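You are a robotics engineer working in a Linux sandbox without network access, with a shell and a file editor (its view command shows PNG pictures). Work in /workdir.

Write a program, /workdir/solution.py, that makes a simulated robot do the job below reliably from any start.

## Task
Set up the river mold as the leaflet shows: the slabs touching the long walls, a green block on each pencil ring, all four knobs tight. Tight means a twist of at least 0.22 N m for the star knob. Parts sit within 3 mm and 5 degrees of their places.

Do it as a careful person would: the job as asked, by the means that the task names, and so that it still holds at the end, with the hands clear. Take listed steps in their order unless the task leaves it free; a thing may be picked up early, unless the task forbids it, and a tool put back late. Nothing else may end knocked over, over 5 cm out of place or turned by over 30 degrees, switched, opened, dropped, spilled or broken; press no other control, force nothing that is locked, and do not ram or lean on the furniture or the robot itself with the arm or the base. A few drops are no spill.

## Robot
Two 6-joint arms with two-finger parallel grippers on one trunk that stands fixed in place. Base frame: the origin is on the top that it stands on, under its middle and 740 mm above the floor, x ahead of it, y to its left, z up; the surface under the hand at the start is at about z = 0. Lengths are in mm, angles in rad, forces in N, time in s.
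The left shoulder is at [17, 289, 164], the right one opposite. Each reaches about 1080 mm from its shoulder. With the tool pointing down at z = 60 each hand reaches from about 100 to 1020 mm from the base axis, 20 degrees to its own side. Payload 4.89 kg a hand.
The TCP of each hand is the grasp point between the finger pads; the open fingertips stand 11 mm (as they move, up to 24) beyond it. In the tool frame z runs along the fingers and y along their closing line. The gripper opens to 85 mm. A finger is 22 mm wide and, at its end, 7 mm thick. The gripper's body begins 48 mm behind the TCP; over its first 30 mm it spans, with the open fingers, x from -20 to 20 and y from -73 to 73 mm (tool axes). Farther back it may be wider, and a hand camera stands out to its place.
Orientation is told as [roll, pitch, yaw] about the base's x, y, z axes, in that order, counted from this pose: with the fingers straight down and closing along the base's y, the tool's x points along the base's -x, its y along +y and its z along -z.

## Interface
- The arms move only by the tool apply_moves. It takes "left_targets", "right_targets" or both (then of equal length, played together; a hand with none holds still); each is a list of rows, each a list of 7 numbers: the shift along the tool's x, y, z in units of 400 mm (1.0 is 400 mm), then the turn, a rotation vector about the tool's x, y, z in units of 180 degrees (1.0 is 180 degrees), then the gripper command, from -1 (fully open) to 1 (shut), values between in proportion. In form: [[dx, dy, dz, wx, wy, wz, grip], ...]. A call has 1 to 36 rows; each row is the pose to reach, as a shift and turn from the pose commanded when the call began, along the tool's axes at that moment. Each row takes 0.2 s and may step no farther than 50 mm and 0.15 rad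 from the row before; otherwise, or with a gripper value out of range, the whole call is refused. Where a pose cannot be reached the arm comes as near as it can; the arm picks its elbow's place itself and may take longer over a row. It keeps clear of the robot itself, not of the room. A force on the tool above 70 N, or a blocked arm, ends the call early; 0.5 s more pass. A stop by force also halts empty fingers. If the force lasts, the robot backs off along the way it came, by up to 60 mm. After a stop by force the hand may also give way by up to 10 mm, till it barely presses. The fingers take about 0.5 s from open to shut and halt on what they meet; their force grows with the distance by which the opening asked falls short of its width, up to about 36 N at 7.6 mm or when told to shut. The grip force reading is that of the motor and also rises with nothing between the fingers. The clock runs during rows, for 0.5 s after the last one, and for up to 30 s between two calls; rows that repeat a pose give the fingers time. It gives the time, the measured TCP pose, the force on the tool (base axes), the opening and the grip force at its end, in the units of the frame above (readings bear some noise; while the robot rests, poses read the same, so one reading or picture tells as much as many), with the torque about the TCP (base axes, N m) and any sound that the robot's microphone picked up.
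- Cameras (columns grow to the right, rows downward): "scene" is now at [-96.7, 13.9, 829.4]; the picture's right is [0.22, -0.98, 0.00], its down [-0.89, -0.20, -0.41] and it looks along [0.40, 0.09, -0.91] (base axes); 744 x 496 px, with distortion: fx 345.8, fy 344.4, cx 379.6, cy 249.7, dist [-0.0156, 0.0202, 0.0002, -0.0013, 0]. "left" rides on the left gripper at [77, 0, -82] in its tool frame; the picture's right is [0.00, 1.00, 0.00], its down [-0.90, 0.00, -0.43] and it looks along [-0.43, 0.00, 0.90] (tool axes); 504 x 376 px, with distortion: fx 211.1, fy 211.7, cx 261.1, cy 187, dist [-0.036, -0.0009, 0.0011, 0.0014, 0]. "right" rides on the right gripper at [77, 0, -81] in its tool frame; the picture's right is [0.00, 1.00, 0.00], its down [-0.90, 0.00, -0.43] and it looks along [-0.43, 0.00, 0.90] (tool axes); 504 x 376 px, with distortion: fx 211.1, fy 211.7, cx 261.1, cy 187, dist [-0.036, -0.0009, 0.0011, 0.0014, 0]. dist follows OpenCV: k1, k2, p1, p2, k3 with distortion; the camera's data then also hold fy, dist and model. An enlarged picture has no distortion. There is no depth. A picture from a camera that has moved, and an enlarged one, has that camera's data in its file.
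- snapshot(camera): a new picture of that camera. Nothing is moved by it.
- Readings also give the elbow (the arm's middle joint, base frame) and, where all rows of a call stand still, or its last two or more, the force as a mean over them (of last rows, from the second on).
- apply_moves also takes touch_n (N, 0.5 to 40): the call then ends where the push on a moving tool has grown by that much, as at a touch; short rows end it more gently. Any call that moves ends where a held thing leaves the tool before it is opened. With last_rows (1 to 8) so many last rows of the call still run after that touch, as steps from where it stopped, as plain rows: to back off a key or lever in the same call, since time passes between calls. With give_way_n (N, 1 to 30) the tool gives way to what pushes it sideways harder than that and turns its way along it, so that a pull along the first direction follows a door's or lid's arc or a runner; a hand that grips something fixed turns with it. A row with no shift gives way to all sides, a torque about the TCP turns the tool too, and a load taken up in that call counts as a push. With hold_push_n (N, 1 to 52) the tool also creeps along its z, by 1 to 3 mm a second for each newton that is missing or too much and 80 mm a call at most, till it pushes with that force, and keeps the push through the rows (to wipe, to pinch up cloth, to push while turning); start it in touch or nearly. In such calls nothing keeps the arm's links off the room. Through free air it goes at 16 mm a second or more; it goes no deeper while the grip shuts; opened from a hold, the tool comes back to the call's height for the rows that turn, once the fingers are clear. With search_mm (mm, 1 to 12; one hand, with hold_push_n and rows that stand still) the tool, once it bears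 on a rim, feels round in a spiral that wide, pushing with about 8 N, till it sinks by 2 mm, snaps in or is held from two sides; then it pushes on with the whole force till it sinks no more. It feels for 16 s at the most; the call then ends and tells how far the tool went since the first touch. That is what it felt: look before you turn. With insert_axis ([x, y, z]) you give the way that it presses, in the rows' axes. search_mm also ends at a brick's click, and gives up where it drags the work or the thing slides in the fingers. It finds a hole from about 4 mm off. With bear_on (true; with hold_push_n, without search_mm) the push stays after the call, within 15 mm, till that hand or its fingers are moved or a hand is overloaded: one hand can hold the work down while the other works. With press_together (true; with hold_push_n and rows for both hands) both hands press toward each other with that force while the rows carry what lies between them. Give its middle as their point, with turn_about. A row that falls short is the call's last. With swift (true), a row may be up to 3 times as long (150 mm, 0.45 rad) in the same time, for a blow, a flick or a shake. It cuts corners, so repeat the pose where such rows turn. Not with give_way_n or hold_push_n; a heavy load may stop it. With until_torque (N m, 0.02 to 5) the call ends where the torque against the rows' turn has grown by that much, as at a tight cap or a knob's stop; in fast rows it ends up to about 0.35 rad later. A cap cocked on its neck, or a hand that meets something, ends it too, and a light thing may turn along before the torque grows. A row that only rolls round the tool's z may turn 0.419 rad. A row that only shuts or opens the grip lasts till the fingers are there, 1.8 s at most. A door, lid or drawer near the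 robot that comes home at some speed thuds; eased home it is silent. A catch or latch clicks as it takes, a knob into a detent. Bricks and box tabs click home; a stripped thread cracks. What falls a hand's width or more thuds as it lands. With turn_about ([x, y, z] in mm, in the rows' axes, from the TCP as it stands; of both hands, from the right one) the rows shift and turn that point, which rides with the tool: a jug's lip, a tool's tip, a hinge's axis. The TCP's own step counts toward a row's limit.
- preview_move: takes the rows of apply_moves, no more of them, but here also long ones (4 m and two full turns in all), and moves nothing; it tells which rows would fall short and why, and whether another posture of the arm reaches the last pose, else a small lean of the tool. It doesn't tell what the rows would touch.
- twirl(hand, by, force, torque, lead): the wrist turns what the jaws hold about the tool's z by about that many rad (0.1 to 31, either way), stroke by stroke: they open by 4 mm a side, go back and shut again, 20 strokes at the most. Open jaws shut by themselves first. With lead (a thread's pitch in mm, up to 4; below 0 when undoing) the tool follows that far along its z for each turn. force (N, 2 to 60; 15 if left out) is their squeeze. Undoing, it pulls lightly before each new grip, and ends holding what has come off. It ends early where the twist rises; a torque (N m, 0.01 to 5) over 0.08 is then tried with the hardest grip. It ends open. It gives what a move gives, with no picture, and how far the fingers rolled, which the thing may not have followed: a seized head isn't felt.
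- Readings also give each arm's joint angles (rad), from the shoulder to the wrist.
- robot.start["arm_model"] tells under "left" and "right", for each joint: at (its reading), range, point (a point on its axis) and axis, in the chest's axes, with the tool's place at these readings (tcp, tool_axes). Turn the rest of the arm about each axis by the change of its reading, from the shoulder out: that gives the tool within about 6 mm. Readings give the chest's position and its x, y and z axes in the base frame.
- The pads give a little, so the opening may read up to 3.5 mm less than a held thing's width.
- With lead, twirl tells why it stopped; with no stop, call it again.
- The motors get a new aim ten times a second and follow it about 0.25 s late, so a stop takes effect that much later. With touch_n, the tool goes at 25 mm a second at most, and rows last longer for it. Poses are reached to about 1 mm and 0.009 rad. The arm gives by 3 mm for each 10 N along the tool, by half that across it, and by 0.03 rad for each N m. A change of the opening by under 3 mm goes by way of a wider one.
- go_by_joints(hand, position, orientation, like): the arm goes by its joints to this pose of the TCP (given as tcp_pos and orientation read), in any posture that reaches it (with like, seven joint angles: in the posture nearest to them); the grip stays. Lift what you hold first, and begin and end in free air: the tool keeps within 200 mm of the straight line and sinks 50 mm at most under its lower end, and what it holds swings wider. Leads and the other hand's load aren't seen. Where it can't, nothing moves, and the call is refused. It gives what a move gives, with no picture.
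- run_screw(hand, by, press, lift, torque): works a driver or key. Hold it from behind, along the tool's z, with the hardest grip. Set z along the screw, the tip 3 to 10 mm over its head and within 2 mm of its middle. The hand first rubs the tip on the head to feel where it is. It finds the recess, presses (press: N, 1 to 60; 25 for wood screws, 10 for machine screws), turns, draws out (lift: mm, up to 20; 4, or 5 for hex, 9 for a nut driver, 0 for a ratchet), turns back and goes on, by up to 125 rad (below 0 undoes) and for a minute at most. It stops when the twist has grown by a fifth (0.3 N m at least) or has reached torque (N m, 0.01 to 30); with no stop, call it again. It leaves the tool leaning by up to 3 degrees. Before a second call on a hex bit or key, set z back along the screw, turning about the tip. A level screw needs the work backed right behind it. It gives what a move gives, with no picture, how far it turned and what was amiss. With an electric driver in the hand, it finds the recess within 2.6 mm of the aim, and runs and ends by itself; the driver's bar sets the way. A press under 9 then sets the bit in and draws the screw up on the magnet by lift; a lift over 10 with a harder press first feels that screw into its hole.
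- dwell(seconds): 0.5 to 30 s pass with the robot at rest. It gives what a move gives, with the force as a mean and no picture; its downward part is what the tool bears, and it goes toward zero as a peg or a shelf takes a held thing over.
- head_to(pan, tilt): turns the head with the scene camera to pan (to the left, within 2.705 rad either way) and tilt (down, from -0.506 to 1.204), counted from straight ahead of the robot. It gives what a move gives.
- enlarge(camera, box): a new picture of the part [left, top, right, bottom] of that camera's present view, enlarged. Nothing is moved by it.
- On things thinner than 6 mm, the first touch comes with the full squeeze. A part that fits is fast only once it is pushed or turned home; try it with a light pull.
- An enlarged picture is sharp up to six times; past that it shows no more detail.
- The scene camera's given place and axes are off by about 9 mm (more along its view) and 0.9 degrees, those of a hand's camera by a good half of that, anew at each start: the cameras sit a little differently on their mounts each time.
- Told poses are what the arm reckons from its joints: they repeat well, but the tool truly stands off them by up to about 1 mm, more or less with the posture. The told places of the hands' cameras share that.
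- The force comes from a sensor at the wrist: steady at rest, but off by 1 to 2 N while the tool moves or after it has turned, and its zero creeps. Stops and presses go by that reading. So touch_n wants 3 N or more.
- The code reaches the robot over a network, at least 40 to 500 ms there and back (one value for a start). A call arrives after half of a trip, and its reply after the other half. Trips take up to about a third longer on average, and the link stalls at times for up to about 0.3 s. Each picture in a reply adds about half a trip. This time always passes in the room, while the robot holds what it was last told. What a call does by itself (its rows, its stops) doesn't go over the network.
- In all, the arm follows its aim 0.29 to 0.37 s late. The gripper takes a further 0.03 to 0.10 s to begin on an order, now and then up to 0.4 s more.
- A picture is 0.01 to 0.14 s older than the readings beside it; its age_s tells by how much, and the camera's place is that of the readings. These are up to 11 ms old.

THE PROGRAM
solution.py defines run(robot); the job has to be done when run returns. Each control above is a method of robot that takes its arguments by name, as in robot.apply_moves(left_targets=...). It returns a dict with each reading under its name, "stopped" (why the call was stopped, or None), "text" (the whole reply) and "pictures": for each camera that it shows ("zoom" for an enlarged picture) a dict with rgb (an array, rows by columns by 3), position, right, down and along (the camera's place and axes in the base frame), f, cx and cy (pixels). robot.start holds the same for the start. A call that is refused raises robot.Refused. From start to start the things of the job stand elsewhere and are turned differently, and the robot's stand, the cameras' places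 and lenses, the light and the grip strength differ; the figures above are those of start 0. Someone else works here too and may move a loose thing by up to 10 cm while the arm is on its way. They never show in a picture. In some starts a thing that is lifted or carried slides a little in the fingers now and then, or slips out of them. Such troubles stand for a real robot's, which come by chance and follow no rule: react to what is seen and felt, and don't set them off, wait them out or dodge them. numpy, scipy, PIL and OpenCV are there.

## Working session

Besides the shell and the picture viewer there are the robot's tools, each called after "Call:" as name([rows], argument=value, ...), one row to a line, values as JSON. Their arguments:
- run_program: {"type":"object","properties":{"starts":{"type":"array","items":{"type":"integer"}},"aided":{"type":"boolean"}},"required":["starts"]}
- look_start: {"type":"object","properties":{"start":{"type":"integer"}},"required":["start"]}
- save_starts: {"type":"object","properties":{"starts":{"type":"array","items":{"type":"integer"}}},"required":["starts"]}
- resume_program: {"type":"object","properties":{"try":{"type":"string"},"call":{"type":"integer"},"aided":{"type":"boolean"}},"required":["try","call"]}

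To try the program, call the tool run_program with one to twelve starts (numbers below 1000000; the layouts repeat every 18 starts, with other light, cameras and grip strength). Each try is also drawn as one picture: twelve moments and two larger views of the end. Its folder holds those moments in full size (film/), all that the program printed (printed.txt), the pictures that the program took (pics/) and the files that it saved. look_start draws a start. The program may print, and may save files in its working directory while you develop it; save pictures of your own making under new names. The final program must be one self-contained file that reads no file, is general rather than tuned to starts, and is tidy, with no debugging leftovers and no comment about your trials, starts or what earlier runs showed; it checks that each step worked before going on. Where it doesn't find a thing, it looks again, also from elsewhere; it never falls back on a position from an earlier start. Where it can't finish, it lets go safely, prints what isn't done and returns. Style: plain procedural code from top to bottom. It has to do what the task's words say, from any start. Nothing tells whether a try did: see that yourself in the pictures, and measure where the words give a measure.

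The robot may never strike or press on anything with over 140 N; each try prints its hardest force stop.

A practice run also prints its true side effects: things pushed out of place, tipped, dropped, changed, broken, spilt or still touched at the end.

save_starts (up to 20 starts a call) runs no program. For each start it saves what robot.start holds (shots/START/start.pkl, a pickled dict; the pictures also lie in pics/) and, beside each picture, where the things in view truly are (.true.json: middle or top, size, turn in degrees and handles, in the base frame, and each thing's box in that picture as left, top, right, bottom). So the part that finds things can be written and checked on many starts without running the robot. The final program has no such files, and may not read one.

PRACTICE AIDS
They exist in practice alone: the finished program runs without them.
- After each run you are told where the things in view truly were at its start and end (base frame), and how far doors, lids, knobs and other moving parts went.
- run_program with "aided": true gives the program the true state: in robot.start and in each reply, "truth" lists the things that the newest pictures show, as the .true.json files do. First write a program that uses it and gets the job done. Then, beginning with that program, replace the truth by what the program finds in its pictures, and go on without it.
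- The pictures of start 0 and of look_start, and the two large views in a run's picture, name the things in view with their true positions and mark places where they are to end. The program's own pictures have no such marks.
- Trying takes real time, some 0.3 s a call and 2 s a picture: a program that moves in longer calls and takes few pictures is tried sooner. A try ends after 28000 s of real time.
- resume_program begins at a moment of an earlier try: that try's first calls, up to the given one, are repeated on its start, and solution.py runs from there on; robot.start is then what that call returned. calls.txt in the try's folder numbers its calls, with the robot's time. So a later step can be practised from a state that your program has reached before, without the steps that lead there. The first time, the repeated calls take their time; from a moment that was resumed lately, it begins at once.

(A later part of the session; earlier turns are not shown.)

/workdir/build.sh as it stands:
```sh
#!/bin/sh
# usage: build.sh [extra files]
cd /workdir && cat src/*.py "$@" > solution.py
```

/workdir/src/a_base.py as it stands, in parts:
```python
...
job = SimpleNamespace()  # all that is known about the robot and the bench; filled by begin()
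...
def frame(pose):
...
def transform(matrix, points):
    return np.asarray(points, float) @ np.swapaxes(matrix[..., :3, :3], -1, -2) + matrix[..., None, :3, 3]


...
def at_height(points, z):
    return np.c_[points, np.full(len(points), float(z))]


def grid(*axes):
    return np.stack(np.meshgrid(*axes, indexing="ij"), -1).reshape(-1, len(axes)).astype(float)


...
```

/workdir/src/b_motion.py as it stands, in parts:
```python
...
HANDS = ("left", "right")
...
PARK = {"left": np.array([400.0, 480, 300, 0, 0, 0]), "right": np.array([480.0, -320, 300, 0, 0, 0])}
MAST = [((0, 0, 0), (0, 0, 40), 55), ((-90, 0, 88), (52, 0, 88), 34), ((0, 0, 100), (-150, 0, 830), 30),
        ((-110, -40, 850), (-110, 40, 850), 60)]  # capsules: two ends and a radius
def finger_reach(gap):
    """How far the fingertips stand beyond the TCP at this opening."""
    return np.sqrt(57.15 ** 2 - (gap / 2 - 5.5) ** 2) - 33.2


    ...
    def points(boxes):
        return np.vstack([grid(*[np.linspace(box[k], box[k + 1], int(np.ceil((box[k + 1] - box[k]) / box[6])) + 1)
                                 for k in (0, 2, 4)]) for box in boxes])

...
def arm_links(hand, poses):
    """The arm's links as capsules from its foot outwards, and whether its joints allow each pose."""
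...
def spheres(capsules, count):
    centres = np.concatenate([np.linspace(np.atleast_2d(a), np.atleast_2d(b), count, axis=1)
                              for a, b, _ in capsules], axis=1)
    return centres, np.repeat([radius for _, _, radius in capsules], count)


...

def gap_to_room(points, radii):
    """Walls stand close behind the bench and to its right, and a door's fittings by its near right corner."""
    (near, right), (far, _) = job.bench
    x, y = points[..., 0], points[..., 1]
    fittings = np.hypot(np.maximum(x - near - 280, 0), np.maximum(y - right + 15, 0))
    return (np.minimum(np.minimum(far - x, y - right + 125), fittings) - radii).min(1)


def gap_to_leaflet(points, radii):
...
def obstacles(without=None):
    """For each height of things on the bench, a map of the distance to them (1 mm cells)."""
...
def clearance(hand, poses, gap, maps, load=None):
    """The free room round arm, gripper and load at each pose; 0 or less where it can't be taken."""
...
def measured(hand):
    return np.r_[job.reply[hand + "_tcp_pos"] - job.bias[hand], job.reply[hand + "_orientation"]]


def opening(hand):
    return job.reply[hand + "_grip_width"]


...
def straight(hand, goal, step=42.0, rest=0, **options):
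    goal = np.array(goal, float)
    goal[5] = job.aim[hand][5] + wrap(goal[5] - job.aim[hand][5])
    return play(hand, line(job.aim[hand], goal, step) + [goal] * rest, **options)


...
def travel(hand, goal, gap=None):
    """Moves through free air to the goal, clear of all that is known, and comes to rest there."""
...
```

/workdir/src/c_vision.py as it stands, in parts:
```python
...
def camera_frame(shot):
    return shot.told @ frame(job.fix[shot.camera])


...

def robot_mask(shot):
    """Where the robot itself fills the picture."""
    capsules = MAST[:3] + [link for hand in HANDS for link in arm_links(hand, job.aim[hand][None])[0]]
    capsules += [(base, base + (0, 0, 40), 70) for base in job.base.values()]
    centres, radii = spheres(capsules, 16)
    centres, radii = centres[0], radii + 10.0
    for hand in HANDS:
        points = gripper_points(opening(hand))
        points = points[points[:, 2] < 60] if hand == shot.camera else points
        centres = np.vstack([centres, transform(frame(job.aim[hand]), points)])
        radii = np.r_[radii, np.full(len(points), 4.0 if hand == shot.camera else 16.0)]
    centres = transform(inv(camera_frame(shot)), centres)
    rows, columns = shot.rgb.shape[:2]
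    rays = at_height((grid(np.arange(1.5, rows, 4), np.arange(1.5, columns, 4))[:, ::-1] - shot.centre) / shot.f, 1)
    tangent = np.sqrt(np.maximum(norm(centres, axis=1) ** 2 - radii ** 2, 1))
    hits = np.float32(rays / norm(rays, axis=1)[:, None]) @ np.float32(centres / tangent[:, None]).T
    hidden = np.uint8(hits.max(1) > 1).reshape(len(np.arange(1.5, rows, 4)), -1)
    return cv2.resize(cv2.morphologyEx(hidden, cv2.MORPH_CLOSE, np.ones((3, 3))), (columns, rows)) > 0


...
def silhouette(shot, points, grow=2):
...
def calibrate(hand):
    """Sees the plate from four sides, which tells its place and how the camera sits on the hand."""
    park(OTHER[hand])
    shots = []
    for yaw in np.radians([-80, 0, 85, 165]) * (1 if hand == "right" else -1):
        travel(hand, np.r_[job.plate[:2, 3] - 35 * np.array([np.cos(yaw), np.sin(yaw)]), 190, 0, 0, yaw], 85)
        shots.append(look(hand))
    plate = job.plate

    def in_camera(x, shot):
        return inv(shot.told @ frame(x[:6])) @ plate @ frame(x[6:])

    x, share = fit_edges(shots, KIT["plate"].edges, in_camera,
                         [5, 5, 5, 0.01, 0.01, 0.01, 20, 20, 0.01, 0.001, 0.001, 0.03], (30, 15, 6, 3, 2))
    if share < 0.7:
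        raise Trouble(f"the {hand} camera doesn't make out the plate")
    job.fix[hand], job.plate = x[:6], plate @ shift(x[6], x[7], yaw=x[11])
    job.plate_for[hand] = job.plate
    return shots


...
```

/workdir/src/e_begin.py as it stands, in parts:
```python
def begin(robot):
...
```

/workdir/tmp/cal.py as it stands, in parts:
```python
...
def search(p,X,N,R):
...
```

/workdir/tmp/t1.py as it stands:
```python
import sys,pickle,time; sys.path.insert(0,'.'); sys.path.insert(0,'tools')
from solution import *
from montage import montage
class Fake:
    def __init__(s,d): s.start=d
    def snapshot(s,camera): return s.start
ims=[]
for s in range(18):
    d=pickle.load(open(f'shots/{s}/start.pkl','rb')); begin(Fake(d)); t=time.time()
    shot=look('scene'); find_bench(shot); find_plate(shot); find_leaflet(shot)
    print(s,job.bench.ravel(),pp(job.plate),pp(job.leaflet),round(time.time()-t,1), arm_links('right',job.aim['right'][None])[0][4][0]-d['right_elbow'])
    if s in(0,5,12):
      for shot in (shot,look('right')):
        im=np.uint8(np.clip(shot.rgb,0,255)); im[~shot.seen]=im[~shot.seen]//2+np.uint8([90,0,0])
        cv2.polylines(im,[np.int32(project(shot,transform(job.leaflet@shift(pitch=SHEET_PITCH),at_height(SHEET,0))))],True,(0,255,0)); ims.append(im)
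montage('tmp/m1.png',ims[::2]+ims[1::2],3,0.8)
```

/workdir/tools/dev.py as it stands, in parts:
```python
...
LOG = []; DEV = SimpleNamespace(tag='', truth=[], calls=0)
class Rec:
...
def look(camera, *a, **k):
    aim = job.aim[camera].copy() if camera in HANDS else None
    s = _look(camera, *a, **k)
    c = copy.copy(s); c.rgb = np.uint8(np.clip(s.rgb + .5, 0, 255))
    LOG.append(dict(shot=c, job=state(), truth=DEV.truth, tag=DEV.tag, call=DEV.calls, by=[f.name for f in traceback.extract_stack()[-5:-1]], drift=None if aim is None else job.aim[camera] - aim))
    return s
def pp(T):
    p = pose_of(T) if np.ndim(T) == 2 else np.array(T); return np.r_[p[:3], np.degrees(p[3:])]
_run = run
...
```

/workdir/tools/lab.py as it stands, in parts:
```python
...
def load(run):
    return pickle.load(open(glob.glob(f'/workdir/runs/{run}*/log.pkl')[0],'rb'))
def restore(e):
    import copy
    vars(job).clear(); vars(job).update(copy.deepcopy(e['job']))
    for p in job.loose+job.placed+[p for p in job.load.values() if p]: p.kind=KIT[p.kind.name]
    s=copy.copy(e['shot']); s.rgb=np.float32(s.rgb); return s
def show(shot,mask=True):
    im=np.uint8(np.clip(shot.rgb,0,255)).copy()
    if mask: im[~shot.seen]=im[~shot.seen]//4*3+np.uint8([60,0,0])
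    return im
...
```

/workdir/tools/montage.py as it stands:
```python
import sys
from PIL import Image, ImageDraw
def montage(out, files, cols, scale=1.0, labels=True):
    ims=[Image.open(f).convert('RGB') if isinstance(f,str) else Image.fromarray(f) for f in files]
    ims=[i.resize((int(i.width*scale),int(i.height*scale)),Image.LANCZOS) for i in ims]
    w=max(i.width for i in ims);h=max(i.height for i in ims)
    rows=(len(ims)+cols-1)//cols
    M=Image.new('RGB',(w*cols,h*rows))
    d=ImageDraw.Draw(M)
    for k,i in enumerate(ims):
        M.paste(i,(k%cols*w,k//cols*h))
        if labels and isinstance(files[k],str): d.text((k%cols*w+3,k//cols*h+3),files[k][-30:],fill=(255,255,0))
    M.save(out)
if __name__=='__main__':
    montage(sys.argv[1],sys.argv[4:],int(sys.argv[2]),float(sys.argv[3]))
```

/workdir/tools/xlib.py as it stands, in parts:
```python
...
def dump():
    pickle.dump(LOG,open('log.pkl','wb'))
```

```bash
cd /workdir && tail -20 runs/006_start7/solution.py; cat tools/xlib.py
```

```text
        rows=[[-d[0]*k/n/400,d[1]*k/n/400,-d[2]*k/n/400,0,0,0,-1] for k in list(range(1,n+1))+[n]*pad]
        S.r=robot.apply_moves(left_targets=rows,**kw); print(d,n,pad,kw,S.r['clock'],S.r['left_tcp_pos'],S.r['left_orientation'])
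    def dw():
        S.r=robot.dwell(seconds=1); print('dwell',S.r['clock'],S.r['left_tcp_pos'],S.r['left_orientation'])
    print(S.r['left_tcp_pos'],S.r['left_orientation']);dw();dw()
    rel([0,0,0]);rel([0,0,0]);dw()
    for i in range(4): rel([0.3,0,0])
    for i in range(4): rel([-0.3,0,0])
    dw()
    for i in range(3):
        rel([0,0,-10],2);rel([0,0,10],2)
    for i in range(3):
        rel([0,0,-10],5,3,touch_n=8);rel([0,0,10],5,3)
    rel([50,0,0],2);dw();rel([-50,0,0],2);dw();rel([0,50,0],2);dw();rel([0,-50,0],2);dw()
    move('left',down(370,300,250,0),say=False)
    for x,z,y0 in ((620,60,-430),(520,60,-410),(440,60,-380),(380,80,-345),(470,300,-400),(350,300,-330)):
        move('right',down(x,y0-0,z,0),say=False)
        r=move('right',down(x,y0-120,z,0),step=4)
        print(r['right_joint angles'])
        move('right',down(x,y0+20,z,0),say=False)
import numpy as np, pickle, time
from scipy.spatial.transform import Rotation as Rot
R0=np.diag([-1.,1,-1])
LOG=[]
class S: pass
def pose_of(r,h):
    T=np.eye(4); T[:3,:3]=Rot.from_euler('xyz',r[h+'_orientation']).as_matrix()@R0; T[:3,3]=r[h+'_tcp_pos']; return T
def down(x,y,z,yaw=0,pitch=0,roll=0):
    T=np.eye(4); T[:3,:3]=Rot.from_euler('xyz',np.radians([roll,pitch,yaw])).as_matrix()@R0; T[:3,3]=x,y,z; return T
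def init(robot):
    S.robot=robot; S.r=robot.start; S.grip={'left':-1,'right':-1}
def rows_to(A,B,g,step=45,astep=0.14):
    D=np.linalg.inv(A)@B; w=Rot.from_matrix(D[:3,:3]).as_rotvec(); d=D[:3,3]
    n=int(max(1,np.ceil(np.linalg.norm(d)/step),np.ceil(np.linalg.norm(w)/astep)))
    return [[*(d*k/n/400),*(w*k/n/np.pi),g] for k in range(1,n+1)]
def move(h,T,grip=None,step=45,say=True,**kw):
    if grip is not None: S.grip[h]=grip
    rows=rows_to(pose_of(S.r,h),T,S.grip[h],step)
    S.r=S.robot.apply_moves(**{h+'_targets':[[float(v) for v in r] for r in rows]},**kw)
    P=pose_of(S.r,h)
    if say: print(h,'t',S.r['clock'],'at',P[:3,3],'err',np.round(P[:3,3]-T[:3,3],2),np.round(Rot.from_matrix(P[:3,:3]@T[:3,:3].T).as_rotvec(),4),S.r['stopped'],S.r[h+'_wrist_force'],S.r[h+'_grip_width'])
    return S.r
def keep(tag,r,cam):
    p=r['pictures'][cam]
    LOG.append(dict(tag=tag,pic=dict(p),r={k:v for k,v in r.items() if k!='pictures'}))
    return p
def snap(cam,tag=''):
    r=S.robot.snapshot(camera=cam); return keep(tag,dict(S.r,**r),cam)
def project(p,X):
    X=np.atleast_2d(X)-p['position']; z=X@p['along']; x=X@p['right']/z; y=X@p['down']/z
    if 'dist' in p:
        k1,k2,p1,p2,k3=p['dist']; r2=x*x+y*y; f=1+k1*r2+k2*r2*r2+k3*r2**3
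        x,y=x*f+2*p1*x*y+p2*(r2+2*x*x),y*f+p1*(r2+2*y*y)+2*p2*x*y
    return np.c_[p['f']*x+p['cx'],p.get('fy',p['f'])*y+p['cy']]
def zoom(cam,base,X,k,tag=''):
    H,W=base['rgb'].shape[:2]
    u,v=project(base,X)[0]; w,h=W/k/2,H/k/2
    u=np.clip(u,w,W-w); v=np.clip(v,h,H-h)
    r=S.robot.enlarge(camera=cam,box=[int(u-w),int(v-h),int(u+w),int(v+h)])
    return keep(tag,dict(S.r,**r),'zoom')
def dump():
    pickle.dump(LOG,open('log.pkl','wb'))
```

```bash
cd /workdir && cat > tools/probe.py <<'E'
def run(robot):
    begin(robot)
    h='right'
    straight('left',PARK['left'])
    for g in [(400,-150,300,0,-0.9,-1.9),(250,-50,300,0,-0.9,-1.6),(500,-300,250,0,-0.9,-2.3)]:
        straight(h,np.r_[g[:2],320,0,0,job.aim[h][5]])
        print(straight(h,np.array(g,float),rest=2),pp(measured(h))); look(h)
        straight(h,np.r_[g[:2],320,0,0,job.aim[h][5]])
    straight(h,np.array((330,-100,320,0,0,0.)))
    for xy in [(250,-100),(150,-60),(100,-160),(250,-200)]:
        straight(h,np.r_[330,-100,110,0,0,0])
        print('to',straight(h,np.r_[xy,70,0,0,0]))
        ok=straight(h,np.r_[xy,330,0,0,0],step=8)
        print(xy,ok,pp(measured(h)),job.reply['right_elbow'],job.reply['right_joint angles'])
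        straight(h,np.r_[xy,70,0,0,0])
E
./build.sh tools/probe.py tools/dev.py
```

```text
(no output)
```

Call:
run_program(starts=[0], aided=true)

```text
start 0: the program ran to its end; ended at 83 s after 30 calls; force stops 0; side effects: none; picture: runs/008_start0/film.png
truly, at the start (base frame, mm): walnut slab middle [390.0, 302.0, 10.0], turned 173.0 degrees; long wall middle [327.0, 514.0, 22.0], turned 5.0 degrees; short wall middle [519.0, -74.0, 22.0], turned -5.0 degrees; clamp bar middle [428.0, -290.0, 7.0], turned -87.0 degrees; walnut slab middle [404.0, 417.0, 10.0], turned -5.0 degrees; long wall middle [365.0, 621.0, 22.0], turned -160.0 degrees; short wall middle [225.0, -88.0, 22.0], turned 178.0 degrees; clamp bar middle [461.0, -228.0, 7.0], turned 94.0 degrees; hold-down block middle [196.0, 98.0, 12.0], turned 43.0 degrees; hold-down block middle [61.0, -174.0, 12.0], turned -98.0 degrees; hold-down block middle [147.0, -72.0, 12.0], turned 17.0 degrees; hold-down block middle [422.0, -126.0, 12.0], turned -45.0 degrees; star knob middle [419.0, -416.0, 10.0], turned -16.0 degrees; star knob middle [254.0, -344.0, 10.0], turned 71.0 degrees; star knob middle [609.0, -326.0, 10.0], turned 14.0 degrees; star knob middle [285.0, -165.0, 10.0], turned 122.0 degrees
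truly, at the end (base frame, mm): walnut slab middle [390.0, 302.0, 10.0], turned 173.0 degrees; long wall middle [327.0, 514.0, 22.0], turned 5.0 degrees; short wall middle [519.0, -74.0, 22.0], turned -5.0 degrees; clamp bar middle [428.0, -290.0, 7.0], turned -87.0 degrees; walnut slab middle [404.0, 417.0, 10.0], turned -5.0 degrees; long wall middle [365.0, 621.0, 22.0], turned -160.0 degrees; short wall middle [225.0, -88.0, 22.0], turned 178.0 degrees; clamp bar middle [461.0, -228.0, 7.0], turned 94.0 degrees; hold-down block middle [196.0, 98.0, 12.0], turned 43.0 degrees; hold-down block middle [61.0, -174.0, 12.0], turned -98.0 degrees; hold-down block middle [147.0, -72.0, 12.0], turned 17.0 degrees; hold-down block middle [422.0, -126.0, 12.0], turned -45.0 degrees; star knob middle [419.0, -416.0, 10.0], turned -16.0 degrees; star knob middle [254.0, -344.0, 10.0], turned 71.0 degrees; star knob middle [609.0, -326.0, 10.0], turned 14.0 degrees; star knob middle [285.0, -165.0, 10.0], turned 122.0 degrees
```

```bash
cd /workdir && cat > pr <<'E'
#!/bin/sh
for d in /workdir/runs/$1*; do echo "== $d"; grep -v '^ *$' $d/printed.txt | cut -c1-${2:-240}; done
E
chmod +x pr; ./pr 008; ./py - <<'E'
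from lab import *
L=load('008'); montage('tmp/m1.png',[np.uint8(255*(restore(e).rgb/255)**.55) for e in L],3,1.2)
E
```

```text
== /workdir/runs/008_start0
True [ 400.7  -150.4   300.     -0.17  -51.62 -108.98]
True [248.03 -49.38 299.21   0.4  -51.62 -91.62]
True [ 499.43 -300.27  250.55    0.    -51.51 -132.12]
to True
(250, -100) True [ 249.44 -100.87  330.28    0.      0.17    0.  ] [-58.1, -504.0, 563.8] [0.667, -0.349, 0.0, 1.895, 1.545, 1.569, 0.667]
to True
(150, -60) True [149.04 -61.37 330.38   0.     0.17   0.  ] [-29.9, -536.1, 563.0] [0.956, -0.353, 0.0, 1.899, 1.545, 1.569, 0.956]
to True
   [25 apply_moves t=67.6] the right forearm leant on something, up to 81 N | hardest press of base, trunk or arm so far: 77 N | stops so far: 1 | stopped in row 14 (right hand): the arm was blocked (forearm on something outside); the comma
(100, -160) False [  99.94 -162.27  158.78   -0.52    0.52   -0.4 ] [-105.9, -608.0, 507.1] [0.878, -0.63, 0.0, 2.473, 1.831, 1.569, 0.883]
   [26 apply_moves t=69.1] the right forearm leant on something, up to 38 N | hardest press of base, trunk or arm so far: 77 N | stops so far: 1
   [27 apply_moves t=71.2] hardest press of base, trunk or arm so far: 77 N | stops so far: 1
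   [28 apply_moves t=72.8] hardest press of base, trunk or arm so far: 77 N | stops so far: 1
to True
   [29 apply_moves t=80.3] hardest press of base, trunk or arm so far: 77 N | stops so far: 1
(250, -200) True [ 250.04 -199.77  329.48    0.11    0.      0.23] [-156.8, -498.9, 521.1] [0.382, -0.574, 0.0, 2.014, 1.442, 1.571, 0.379]
   [30 apply_moves t=82.6] hardest press of base, trunk or arm so far: 77 N | stops so far: 1
real 131 cpu 1 pictures 3
```

View /workdir/tmp/m1.png

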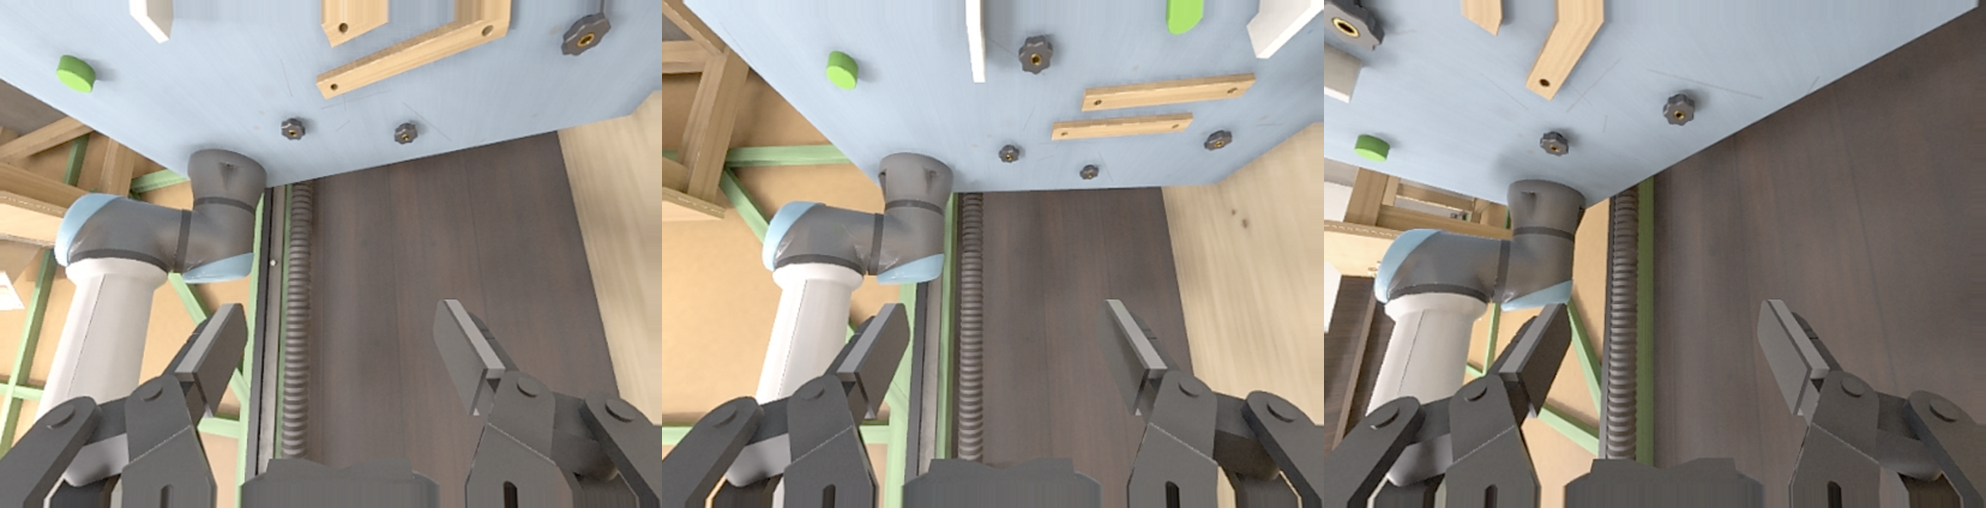

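```bash
cd /workdir && ./py - <<'E'
from lab import *
L=load('008')
for name,uv in dict(spring=[(298,300),(309,300),(300,300)],spring_edge=[(307,300),(320,300),(313,300)],arm=[(269,350),(274,350),(280,420)]).items():
  A=[];b=[]
  for e,p in zip(L,uv):
    s=restore(e); r=s.told[:3,:3]@np.r_[(np.array(p)/1.2-s.centre)/s.f,1]; n=np.array([-r[1],r[0]]);n/=norm(n); A.append(n); b.append(n@s.told[:2,3])
  x=np.linalg.lstsq(np.array(A),np.array(b),rcond=None); print(name,x[0],x[1])
E
grep -n "" runs/006_start7/calls.txt | tail -22; grep -n -i "leant\|press" runs/00[356]*/printed.txt | head
```

```text
spring [ 158.83 -549.67] [0.61]
spring_edge [ 180.85 -561.65] [35.55]
arm [  74.   -575.83] [1.13]
34:34 47.5 s dwell
35:35 48.6 s apply_moves
36:36 50.2 s dwell
37:37 52.3 s apply_moves
38:38 54.5 s apply_moves
39:39 61.4 s apply_moves
40:40 62.9 s apply_moves
41:41 64.2 s apply_moves
42:42 69.2 s apply_moves
43:43 70.5 s apply_moves
44:44 71.7 s apply_moves
45:45 78.4 s apply_moves
46:46 79.9 s apply_moves
47:47 81.0 s apply_moves
48:48 85.3 s apply_moves
49:49 86.4 s apply_moves
50:50 88.3 s apply_moves
51:51 95.0 s apply_moves
52:52 96.6 s apply_moves
53:53 97.9 s apply_moves
54:54 102.8 s apply_moves
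55:55 104.0 s apply_moves
```

```bash
cd /workdir && cat > tools/ed.py <<'E'
def sub(p,old,new,n=1):
    p='/workdir/'+p; s=open(p).read(); assert s.count(old)==n,(p,s.count(old),old); open(p,'w').write(s.replace(old,new))
def put(p,name,new):
    """replace top-level def by name"""
    import re
    p='/workdir/'+p; s=open(p).read(); a=s.index('def '+name+'('); m=re.search(r'\n\n+(?=\S)|\n*\Z',s[a:]); open(p,'w').write(s[:a]+new.strip('\n')+s[a+m.start():])
E
./py - <<'E'
from ed import *
put('src/b_motion.py','gripper_points','''
def gripper_boxes(gap):
    """The fingers, the gripper's body and, last, the camera: opposite corners in the hand's frame."""
    tip, half = -finger_reach(gap), gap / 2
    finger = np.array([((-11, half, tip), (11, half + 7, tip + 6)),
                       ((-11, half, tip + 6), (11, half + 13, tip + 41)),
                       ((-14, half, tip + 42), (14, half + 31, tip + 56)),
                       ((-19, 0.8 * half, tip + 44), (19, half + 14, 52)),
                       ((-10, half + 20, 42), (10, 50 + 0.55 * half, 60)),
                       ((-10, 40, 60), (10, 63 + 0.25 * half, 96))])
    body = [((-16, -30, 50), (16, 30, 78)), ((-36, -38, 85), (56, 38, 125)), ((-104, -15, 78), (-62, 15, 120))]
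    return np.vstack([finger, finger * (1, -1, 1), body])


def gripper_points(gap):
    """Points all over the gripper, the closer together the nearer to the fingertips."""
    return np.vstack([grid(*[np.linspace(a, b, int(np.ceil(abs(b - a) / max(7, 8 + low[2] / 12))) + 1)
                             for a, b in zip(low, high)]) for low, high in gripper_boxes(gap)])
''')
put('src/b_motion.py','gap_to_room','''
def gap_to_room(points, radii):
    """A wall stands close behind the bench, and a door with its spring gear close to its right."""
    (near, right), (far, _) = job.bench
    x, y = points[..., 0], points[..., 1]
    gear = np.hypot(np.maximum(abs(x - near - 195) - 95, 0), np.maximum(y - right + 15, 0))
    return (np.min([far - x, y - right + 150, gear], axis=0) - radii).min(1)
''')
put('src/c_vision.py','robot_mask','''
def robot_mask(shot):
    """Where the robot itself fills the picture."""
    capsules = MAST[:3] + [link for hand in HANDS for link in arm_links(hand, job.aim[hand][None])[0]]
    centres, radii = spheres(capsules + [(base, base + (0, 0, 40), 70) for base in job.base.values()], 16)
    centres = transform(inv(camera_frame(shot)), centres[0])
    rows, columns = shot.rgb.shape[:2]
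    rays = at_height((grid(np.arange(1.5, rows, 4), np.arange(1.5, columns, 4))[:, ::-1] - shot.centre) / shot.f, 1)
    tangent = np.sqrt(np.maximum(norm(centres, axis=1) ** 2 - (radii + 10) ** 2, 1))
    hits = np.float32(rays / norm(rays, axis=1)[:, None]) @ np.float32(centres / tangent[:, None]).T
    hidden = np.uint8(hits.max(1) > 1).reshape(len(np.arange(1.5, rows, 4)), -1)
    hidden = cv2.resize(cv2.morphologyEx(hidden, cv2.MORPH_CLOSE, np.ones((3, 3))), (columns, rows)) > 0
    for hand in HANDS:
        for box in gripper_boxes(opening(hand))[:-2 if hand == shot.camera else None]:
            hidden |= silhouette(shot, transform(frame(job.aim[hand]), grid(*box.T)), int(shot.f / 60))
    return hidden
''')
sub('src/c_vision.py','''    for yaw in np.radians([-80, 0, 85, 165]) * (1 if hand == "right" else -1):
        travel(hand, np.r_[job.plate[:2, 3] - 35 * np.array([np.cos(yaw), np.sin(yaw)]), 190, 0, 0, yaw], 85)
''','''    side = 1 if hand == "right" else -1
    for x, y, z, yaw in [(-70, 35, 190, -1.4), (-35, -30, 160, 0), (-70, -35, 190, 1.5), (30, 0, 210, 2.9)]:
        travel(hand, np.r_[job.plate[:2, 3] + (x, side * y), z, 0, 0, side * yaw], 85)
''')
E
./build.sh tools/collect.py tools/dev.py; python tmp/t1.py | head -3
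```

```text
Traceback (most recent call last):
  File "/workdir/tmp/t1.py", line 10, in <module>
    shot=look('scene'); find_bench(shot); find_plate(shot); find_leaflet(shot)
  File "/workdir/solution.py", line 767, in look
    s = _look(camera, *a, **k)
  File "/workdir/solution.py", line 455, in look
    shot.seen = (u > 1) & (u < columns - 2) & (v > 1) & (v < rows - 2) & ~robot_mask(shot)
                                                                          ~~~~~~~~~~^^^^^^
  File "/workdir/solution.py", line 423, in robot_mask
    hidden |= silhouette(shot, transform(frame(job.aim[hand]), grid(*box.T)), int(shot.f / 60))
              ~~~~~~~~~~^^^^^^^^^^^^^^^^^^^^^^^^^^^^^^^^^^^^^^^^^^^^^^^^^^^^^^^^^^^^^^^^^^^^^^^
  File "/workdir/solution.py", line 484, in silhouette
    mask = np.zeros(shot.seen.shape, np.uint8)
                    ^^^^^^^^^
AttributeError: 'types.SimpleNamespace' object has no attribute 'seen'
```

Call:
run_program(starts=[1,2,4,15], aided=true)

```text
start 1: the program crashed; ended at 7 s after 5 calls; force stops 0; side effects: none; picture: runs/009_start1/film.png
truly, at the start (base frame, mm): walnut slab middle [392.0, 317.0, 10.0], turned 180.0 degrees; long wall middle [378.0, 582.0, 22.0], turned -171.0 degrees; short wall middle [366.0, -126.0, 22.0], turned -73.0 degrees; clamp bar middle [431.0, -441.0, 7.0], turned -86.0 degrees; walnut slab middle [336.0, 419.0, 10.0], turned -4.0 degrees; long wall middle [517.0, 507.0, 22.0], turned 173.0 degrees; short wall middle [202.0, -66.0, 22.0], turned -33.0 degrees; clamp bar middle [508.0, -351.0, 7.0], turned -111.0 degrees; hold-down block middle [279.0, -225.0, 12.0], turned -48.0 degrees; hold-down block middle [489.0, -176.0, 12.0], turned -33.0 degrees; hold-down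 block middle [222.0, 178.0, 12.0], turned -109.0 degrees; hold-down block middle [424.0, -194.0, 12.0], turned -179.0 degrees; star knob middle [84.0, -122.0, 10.0], turned -38.0 degrees; star knob middle [178.0, -272.0, 10.0], turned -122.0 degrees; star knob middle [289.0, -359.0, 10.0], turned -89.0 degrees; star knob middle [564.0, -182.0, 10.0], turned 22.0 degrees
truly, at the end (base frame, mm): walnut slab middle [392.0, 317.0, 10.0], turned 180.0 degrees; long wall middle [378.0, 582.0, 22.0], turned -171.0 degrees; short wall middle [366.0, -126.0, 22.0], turned -73.0 degrees; clamp bar middle [431.0, -441.0, 7.0], turned -86.0 degrees; walnut slab middle [336.0, 419.0, 10.0], turned -4.0 degrees; long wall middle [517.0, 507.0, 22.0], turned 173.0 degrees; short wall middle [202.0, -66.0, 22.0], turned -33.0 degrees; clamp bar middle [508.0, -351.0, 7.0], turned -111.0 degrees; hold-down block middle [279.0, -225.0, 12.0], turned -48.0 degrees; hold-down block middle [489.0, -176.0, 12.0], turned -33.0 degrees; hold-down block middle [222.0, 178.0, 12.0], turned -109.0 degrees; hold-down block middle [424.0, -194.0, 12.0], turned -179.0 degrees; star knob middle [84.0, -122.0, 10.0], turned -38.0 degrees; star knob middle [178.0, -272.0, 10.0], turned -122.0 degrees; star knob middle [289.0, -359.0, 10.0], turned -89.0 degrees; star knob middle [564.0, -182.0, 10.0], turned 22.0 degrees
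                                                                                                                                                                                                                                                                                                                                                                                                                                                                                                                                                                                                                                                                                                                                                                                                                                                                                                                                                                                                                                                                                                                                                                                                                                                                                                                       
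Traceback (most recent call last):
  File "solution.py", line 776, in run
    try: _run(Rec(robot))
         ~~~~^^^^^^^^^^^^
  File "solution.py", line 700, in run
    get_bearings(); absorb()
    ~~~~~~~~~~~~^^
  File "solution.py", line 670, in get_bearings
    shot = look("scene")
  File "solution.py", line 767, in look
    s = _look(camera, *a, **k)
  File "solution.py", line 455, in look
    shot.seen = (u > 1) & (u < columns - 2) & (v > 1) & (v < rows - 2) & ~robot_mask(shot)
                                                                          ~~~~~~~~~~^^^^^^
  File "solution.py", line 423, in robot_mask
    hidden |= silhouette(shot, transform(frame(job.aim[hand]), grid(*box.T)), int(shot.f / 60))
              ~~~~~~~~~~^^^^^^^^^^^^^^^^^^^^^^^^^^^^^^^^^^^^^^^^^^^^^^^^^^^^^^^^^^^^^^^^^^^^^^^
  File "solution.py", line 484, in silhouette
    mask = np.zeros(shot.seen.shape, np.uint8)
                    ^^^^^^^^^
AttributeError: 'types.SimpleNamespace' object has no attribute 'seen'

start 2: the program crashed; ended at 8 s after 5 calls; force stops 0; side effects: none; picture: runs/009_start2/film.png
truly, at the start (base frame, mm): walnut slab middle [159.0, 273.0, 10.0], turned 17.0 degrees; long wall middle [425.0, 615.0, 22.0], turned 172.0 degrees; short wall middle [386.0, -98.0, 22.0], turned 79.0 degrees; clamp bar middle [552.0, -252.0, 7.0], turned -76.0 degrees; walnut slab middle [361.0, 394.0, 10.0], turned -1.0 degrees; long wall middle [514.0, 469.0, 22.0], turned 4.0 degrees; short wall middle [345.0, -186.0, 22.0], turned -103.0 degrees; clamp bar middle [349.0, -332.0, 7.0], turned -87.0 degrees; hold-down block middle [195.0, -25.0, 12.0], turned 63.0 degrees; hold-down block middle [231.0, 32.0, 12.0], turned 47.0 degrees; hold-down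 block middle [226.0, 93.0, 12.0], turned -164.0 degrees; hold-down block middle [492.0, -377.0, 12.0], turned -171.0 degrees; star knob middle [181.0, -94.0, 10.0], turned -148.0 degrees; star knob middle [398.0, -437.0, 10.0], turned 106.0 degrees; star knob middle [305.0, -262.0, 10.0], turned -56.0 degrees; star knob middle [151.0, -224.0, 10.0], turned -119.0 degrees
truly, at the end (base frame, mm): walnut slab middle [159.0, 273.0, 10.0], turned 17.0 degrees; long wall middle [425.0, 615.0, 22.0], turned 172.0 degrees; short wall middle [386.0, -98.0, 22.0], turned 79.0 degrees; clamp bar middle [552.0, -252.0, 7.0], turned -76.0 degrees; walnut slab middle [361.0, 394.0, 10.0], turned -1.0 degrees; long wall middle [514.0, 469.0, 22.0], turned 4.0 degrees; short wall middle [345.0, -186.0, 22.0], turned -103.0 degrees; clamp bar middle [349.0, -332.0, 7.0], turned -87.0 degrees; hold-down block middle [195.0, -25.0, 12.0], turned 63.0 degrees; hold-down block middle [231.0, 32.0, 12.0], turned 47.0 degrees; hold-down block middle [226.0, 93.0, 12.0], turned -164.0 degrees; hold-down block middle [492.0, -377.0, 12.0], turned -171.0 degrees; star knob middle [181.0, -94.0, 10.0], turned -148.0 degrees; star knob middle [398.0, -437.0, 10.0], turned 106.0 degrees; star knob middle [305.0, -262.0, 10.0], turned -56.0 degrees; star knob middle [151.0, -224.0, 10.0], turned -119.0 degrees
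                                                                                                                                                                                                                                                                                                                                                                                                                                                                                                                                                                                                                                                                                                                                                                                                                                                                                                                                                                                                                                                                                                                                                                                                                                                                                                                       
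Traceback (most recent call last):
  File "solution.py", line 776, in run
    try: _run(Rec(robot))
         ~~~~^^^^^^^^^^^^
  File "solution.py", line 700, in run
    get_bearings(); absorb()
    ~~~~~~~~~~~~^^
  File "solution.py", line 670, in get_bearings
    shot = look("scene")
  File "solution.py", line 767, in look
    s = _look(camera, *a, **k)
  File "solution.py", line 455, in look
    shot.seen = (u > 1) & (u < columns - 2) & (v > 1) & (v < rows - 2) & ~robot_mask(shot)
                                                                          ~~~~~~~~~~^^^^^^
  File "solution.py", line 423, in robot_mask
    hidden |= silhouette(shot, transform(frame(job.aim[hand]), grid(*box.T)), int(shot.f / 60))
              ~~~~~~~~~~^^^^^^^^^^^^^^^^^^^^^^^^^^^^^^^^^^^^^^^^^^^^^^^^^^^^^^^^^^^^^^^^^^^^^^^
  File "solution.py", line 484, in silhouette
    mask = np.zeros(shot.seen.shape, np.uint8)
                    ^^^^^^^^^
AttributeError: 'types.SimpleNamespace' object has no attribute 'seen'

start 4: the program crashed; ended at 9 s after 5 calls; force stops 0; side effects: none; picture: runs/009_start4/film.png
truly, at the start (base frame, mm): walnut slab middle [293.0, 304.0, 10.0], turned 5.0 degrees; long wall middle [403.0, 476.0, 22.0], turned -5.0 degrees; short wall middle [466.0, -409.0, 22.0], turned 81.0 degrees; clamp bar middle [486.0, -275.0, 7.0], turned -87.0 degrees; walnut slab middle [373.0, 400.0, 10.0], turned 0.0 degrees; long wall middle [431.0, 585.0, 22.0], turned -20.0 degrees; short wall middle [448.0, -175.0, 22.0], turned -90.0 degrees; clamp bar middle [468.0, -328.0, 7.0], turned -91.0 degrees; hold-down block middle [285.0, -165.0, 12.0], turned -169.0 degrees; hold-down block middle [610.0, -201.0, 12.0], turned 177.0 degrees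; hold-down block middle [140.0, 97.0, 12.0], turned -147.0 degrees; hold-down block middle [170.0, 45.0, 12.0], turned 3.0 degrees; star knob middle [423.0, -131.0, 10.0], turned 173.0 degrees; star knob middle [100.0, -169.0, 10.0], turned -78.0 degrees; leaflet middle [615.0, 82.0, 133.0], turned -96.0 degrees
truly, at the end (base frame, mm): walnut slab middle [293.0, 304.0, 10.0], turned 5.0 degrees; long wall middle [403.0, 476.0, 22.0], turned -5.0 degrees; short wall middle [466.0, -409.0, 22.0], turned 81.0 degrees; clamp bar middle [486.0, -275.0, 7.0], turned -87.0 degrees; walnut slab middle [373.0, 400.0, 10.0], turned 0.0 degrees; long wall middle [431.0, 585.0, 22.0], turned -20.0 degrees; short wall middle [448.0, -175.0, 22.0], turned -90.0 degrees; clamp bar middle [468.0, -328.0, 7.0], turned -91.0 degrees; hold-down block middle [285.0, -165.0, 12.0], turned -169.0 degrees; hold-down block middle [610.0, -201.0, 12.0], turned 177.0 degrees; hold-down block middle [140.0, 97.0, 12.0], turned -147.0 degrees; hold-down block middle [170.0, 45.0, 12.0], turned 3.0 degrees; star knob middle [423.0, -131.0, 10.0], turned 173.0 degrees; star knob middle [207.0, -388.0, 10.0], turned -66.0 degrees; star knob middle [100.0, -169.0, 10.0], turned -78.0 degrees; address label middle [306.0, 832.0, 75.0], turned -90.0 degrees
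                                                                                                                                                                                                                                                                                                                                                                                                                                                                                                                                                                                                                                                                                                                                                                                                                                                                                                                                                                                                                                                                                                                                                                                                                                                                                                                       
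Traceback (most recent call last):
  File "solution.py", line 776, in run
    try: _run(Rec(robot))
         ~~~~^^^^^^^^^^^^
  File "solution.py", line 700, in run
    get_bearings(); absorb()
    ~~~~~~~~~~~~^^
  File "solution.py", line 670, in get_bearings
    shot = look("scene")
  File "solution.py", line 767, in look
    s = _look(camera, *a, **k)
  File "solution.py", line 455, in look
    shot.seen = (u > 1) & (u < columns - 2) & (v > 1) & (v < rows - 2) & ~robot_mask(shot)
                                                                          ~~~~~~~~~~^^^^^^
  File "solution.py", line 423, in robot_mask
    hidden |= silhouette(shot, transform(frame(job.aim[hand]), grid(*box.T)), int(shot.f / 60))
              ~~~~~~~~~~^^^^^^^^^^^^^^^^^^^^^^^^^^^^^^^^^^^^^^^^^^^^^^^^^^^^^^^^^^^^^^^^^^^^^^^
  File "solution.py", line 484, in silhouette
    mask = np.zeros(shot.seen.shape, np.uint8)
                    ^^^^^^^^^
AttributeError: 'types.SimpleNamespace' object has no attribute 'seen'

start 15: the program crashed; ended at 8 s after 5 calls; force stops 0; side effects: none; picture: runs/009_start15/film.png
truly, at the start (base frame, mm): walnut slab middle [297.0, 317.0, 10.0], turned -180.0 degrees; short wall middle [532.0, -208.0, 22.0], turned -83.0 degrees; clamp bar middle [514.0, -306.0, 7.0], turned 83.0 degrees; walnut slab middle [275.0, 402.0, 10.0], turned -2.0 degrees; short wall middle [291.0, -372.0, 22.0], turned 8.0 degrees; clamp bar middle [242.0, -143.0, 7.0], turned -88.0 degrees; hold-down block middle [236.0, 100.0, 12.0], turned 167.0 degrees; hold-down block middle [184.0, -273.0, 12.0], turned 10.0 degrees; hold-down block middle [411.0, -392.0, 12.0], turned -113.0 degrees; hold-down block middle [316.0, -246.0, 12.0], turned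 86.0 degrees; star knob middle [257.0, -212.0, 10.0], turned -8.0 degrees; star knob middle [397.0, -181.0, 10.0], turned -34.0 degrees; star knob middle [160.0, 49.0, 10.0], turned -67.0 degrees; star knob middle [172.0, -337.0, 10.0], turned 81.0 degrees; leaflet middle [637.0, 56.0, 133.0], turned -93.0 degrees
truly, at the end (base frame, mm): walnut slab middle [297.0, 317.0, 10.0], turned -180.0 degrees; long wall middle [323.0, 493.0, 22.0], turned 8.0 degrees; short wall middle [532.0, -208.0, 22.0], turned -83.0 degrees; clamp bar middle [514.0, -306.0, 7.0], turned 83.0 degrees; walnut slab middle [275.0, 402.0, 10.0], turned -2.0 degrees; long wall middle [431.0, 584.0, 22.0], turned -168.0 degrees; short wall middle [291.0, -372.0, 22.0], turned 8.0 degrees; clamp bar middle [242.0, -143.0, 7.0], turned -88.0 degrees; hold-down block middle [236.0, 100.0, 12.0], turned 167.0 degrees; hold-down block middle [184.0, -273.0, 12.0], turned 10.0 degrees; hold-down block middle [411.0, -392.0, 12.0], turned -113.0 degrees; hold-down block middle [316.0, -246.0, 12.0], turned 86.0 degrees; star knob middle [257.0, -212.0, 10.0], turned -8.0 degrees; star knob middle [397.0, -181.0, 10.0], turned -34.0 degrees; star knob middle [160.0, 49.0, 10.0], turned -67.0 degrees; star knob middle [172.0, -337.0, 10.0], turned 81.0 degrees
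                                                                                                                                                                                                                                                                                                                                                                                                                                                                                                                                                                                                                                                                                                                                                                                                                                                                                                                                                                                                                                                                                                                                                                                                                                                                                                                       
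Traceback (most recent call last):
  File "solution.py", line 776, in run
    try: _run(Rec(robot))
         ~~~~^^^^^^^^^^^^
  File "solution.py", line 700, in run
    get_bearings(); absorb()
    ~~~~~~~~~~~~^^
  File "solution.py", line 670, in get_bearings
    shot = look("scene")
  File "solution.py", line 767, in look
    s = _look(camera, *a, **k)
  File "solution.py", line 455, in look
    shot.seen = (u > 1) & (u < columns - 2) & (v > 1) & (v < rows - 2) & ~robot_mask(shot)
                                                                          ~~~~~~~~~~^^^^^^
  File "solution.py", line 423, in robot_mask
    hidden |= silhouette(shot, transform(frame(job.aim[hand]), grid(*box.T)), int(shot.f / 60))
              ~~~~~~~~~~^^^^^^^^^^^^^^^^^^^^^^^^^^^^^^^^^^^^^^^^^^^^^^^^^^^^^^^^^^^^^^^^^^^^^^^
  File "solution.py", line 484, in silhouette
    mask = np.zeros(shot.seen.shape, np.uint8)
                    ^^^^^^^^^
AttributeError: 'types.SimpleNamespace' object has no attribute 'seen'
```

```bash
cd /workdir; ./pr 009 200
```

```text
== /workdir/runs/009_start1
real 12 cpu 0 pictures 0
Traceback (most recent call last):
  File "solution.py", line 776, in run
    try: _run(Rec(robot))
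         ~~~~^^^^^^^^^^^^
  File "solution.py", line 700, in run
    get_bearings(); absorb()
    ~~~~~~~~~~~~^^
  File "solution.py", line 670, in get_bearings
    shot = look("scene")
  File "solution.py", line 767, in look
    s = _look(camera, *a, **k)
  File "solution.py", line 455, in look
    shot.seen = (u > 1) & (u < columns - 2) & (v > 1) & (v < rows - 2) & ~robot_mask(shot)
                                                                          ~~~~~~~~~~^^^^^^
  File "solution.py", line 423, in robot_mask
    hidden |= silhouette(shot, transform(frame(job.aim[hand]), grid(*box.T)), int(shot.f / 60))
              ~~~~~~~~~~^^^^^^^^^^^^^^^^^^^^^^^^^^^^^^^^^^^^^^^^^^^^^^^^^^^^^^^^^^^^^^^^^^^^^^^
  File "solution.py", line 484, in silhouette
    mask = np.zeros(shot.seen.shape, np.uint8)
                    ^^^^^^^^^
AttributeError: 'types.SimpleNamespace' object has no attribute 'seen'
== /workdir/runs/009_start15
real 15 cpu 0 pictures 0
Traceback (most recent call last):
  File "solution.py", line 776, in run
    try: _run(Rec(robot))
         ~~~~^^^^^^^^^^^^
  File "solution.py", line 700, in run
    get_bearings(); absorb()
    ~~~~~~~~~~~~^^
  File "solution.py", line 670, in get_bearings
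    shot = look("scene")
  File "solution.py", line 767, in look
    s = _look(camera, *a, **k)
  File "solution.py", line 455, in look
    shot.seen = (u > 1) & (u < columns - 2) & (v > 1) & (v < rows - 2) & ~robot_mask(shot)
                                                                          ~~~~~~~~~~^^^^^^
  File "solution.py", line 423, in robot_mask
    hidden |= silhouette(shot, transform(frame(job.aim[hand]), grid(*box.T)), int(shot.f / 60))
              ~~~~~~~~~~^^^^^^^^^^^^^^^^^^^^^^^^^^^^^^^^^^^^^^^^^^^^^^^^^^^^^^^^^^^^^^^^^^^^^^^
  File "solution.py", line 484, in silhouette
    mask = np.zeros(shot.seen.shape, np.uint8)
                    ^^^^^^^^^
AttributeError: 'types.SimpleNamespace' object has no attribute 'seen'
== /workdir/runs/009_start2
real 14 cpu 0 pictures 0
Traceback (most recent call last):
  File "solution.py", line 776, in run
    try: _run(Rec(robot))
         ~~~~^^^^^^^^^^^^
  File "solution.py", line 700, in run
    get_bearings(); absorb()
    ~~~~~~~~~~~~^^
  File "solution.py", line 670, in get_bearings
    shot = look("scene")
  File "solution.py", line 767, in look
    s = _look(camera, *a, **k)
  File "solution.py", line 455, in look
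    shot.seen = (u > 1) & (u < columns - 2) & (v > 1) & (v < rows - 2) & ~robot_mask(shot)
                                                                          ~~~~~~~~~~^^^^^^
  File "solution.py", line 423, in robot_mask
    hidden |= silhouette(shot, transform(frame(job.aim[hand]), grid(*box.T)), int(shot.f / 60))
              ~~~~~~~~~~^^^^^^^^^^^^^^^^^^^^^^^^^^^^^^^^^^^^^^^^^^^^^^^^^^^^^^^^^^^^^^^^^^^^^^^
  File "solution.py", line 484, in silhouette
    mask = np.zeros(shot.seen.shape, np.uint8)
                    ^^^^^^^^^
AttributeError: 'types.SimpleNamespace' object has no attribute 'seen'
== /workdir/runs/009_start4
real 16 cpu 0 pictures 0
Traceback (most recent call last):
  File "solution.py", line 776, in run
    try: _run(Rec(robot))
         ~~~~^^^^^^^^^^^^
  File "solution.py", line 700, in run
    get_bearings(); absorb()
    ~~~~~~~~~~~~^^
  File "solution.py", line 670, in get_bearings
    shot = look("scene")
  File "solution.py", line 767, in look
    s = _look(camera, *a, **k)
  File "solution.py", line 455, in look
    shot.seen = (u > 1) & (u < columns - 2) & (v > 1) & (v < rows - 2) & ~robot_mask(shot)
                                                                          ~~~~~~~~~~^^^^^^
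  File "solution.py", line 423, in robot_mask
    hidden |= silhouette(shot, transform(frame(job.aim[hand]), grid(*box.T)), int(shot.f / 60))
              ~~~~~~~~~~^^^^^^^^^^^^^^^^^^^^^^^^^^^^^^^^^^^^^^^^^^^^^^^^^^^^^^^^^^^^^^^^^^^^^^^
  File "solution.py", line 484, in silhouette
    mask = np.zeros(shot.seen.shape, np.uint8)
                    ^^^^^^^^^
AttributeError: 'types.SimpleNamespace' object has no attribute 'seen'
```

```bash
cd /workdir && ./py - <<'E'
from ed import *
sub('src/c_vision.py','mask = np.zeros(shot.seen.shape, np.uint8)','mask = np.zeros(shot.rgb.shape[:2], np.uint8)')
s=open('tools/dev.py').read()
s=s[:s.index('def run(robot):')]+'''def run(robot):
    import sys
    t0 = time.time(); c0 = time.process_time(); out = sys.stdout; sys.stdout = open('log.txt', 'w', buffering=1)
    try: _run(Rec(robot))
    except BaseException: traceback.print_exc(file=sys.stdout, limit=-5); raise
    finally:
        pickle.dump(LOG, open('log.pkl', 'wb'))
        print('real', round(time.time() - t0), 'cpu', round(time.process_time() - c0), 'pictures', len(LOG))
        sys.stdout.close(); sys.stdout = out; print(''.join(l[:200] for l in open('log.txt').readlines()[-2:]))
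'''
open('tools/dev.py','w').write(s)
E
sed -i 's/printed.txt/log.txt/' pr; rm -rf runs/009*; ./build.sh tools/collect.py tools/dev.py; python tmp/t1.py | head -2;  ./py - <<'E'
from lab import *
L=load('007_start1'); ims=[]
for e in L[1:3]+L[9:10]:
    s=restore(e); s.seen=~robot_mask(s); ims.append(show(s))
montage('tmp/m1.png',ims,3,.8)
print(len(gripper_points(40)))
for hand in HANDS:
  job.aim={h:PARK[h] for h in HANDS}; side = 1 if hand == "right" else -1
  for x, y, z, yaw in [(-70, 35, 190, -1.4), (-35, -30, 160, 0), (-70, -35, 190, 1.5), (30, 0, 210, 2.9)]:
    print(clearance(hand,np.r_[job.plate[:2, 3] + (x, side * y), z, 0, 0, side * yaw],85,obstacles()))
E
```

```text
0 [ -50. -528.  770.  660.] [373.37  81.75   0.     0.     0.    91.41] [563.37  72.     0.     0.     0.     2.29] 2.6 [[ 0.38 -0.07  0.51]]
1 [ -52. -506.  750.  686.] [368.22  86.1    0.     0.     0.    89.03] [552.22  78.     0.     0.     0.    -2.29] 2.5 [[-0.12 -0.1  -0.28]]
1024
[93.61]
[65.84]
[80.84]
[100.]
[35.1]
[35.1]
[35.1]
[35.1]
```

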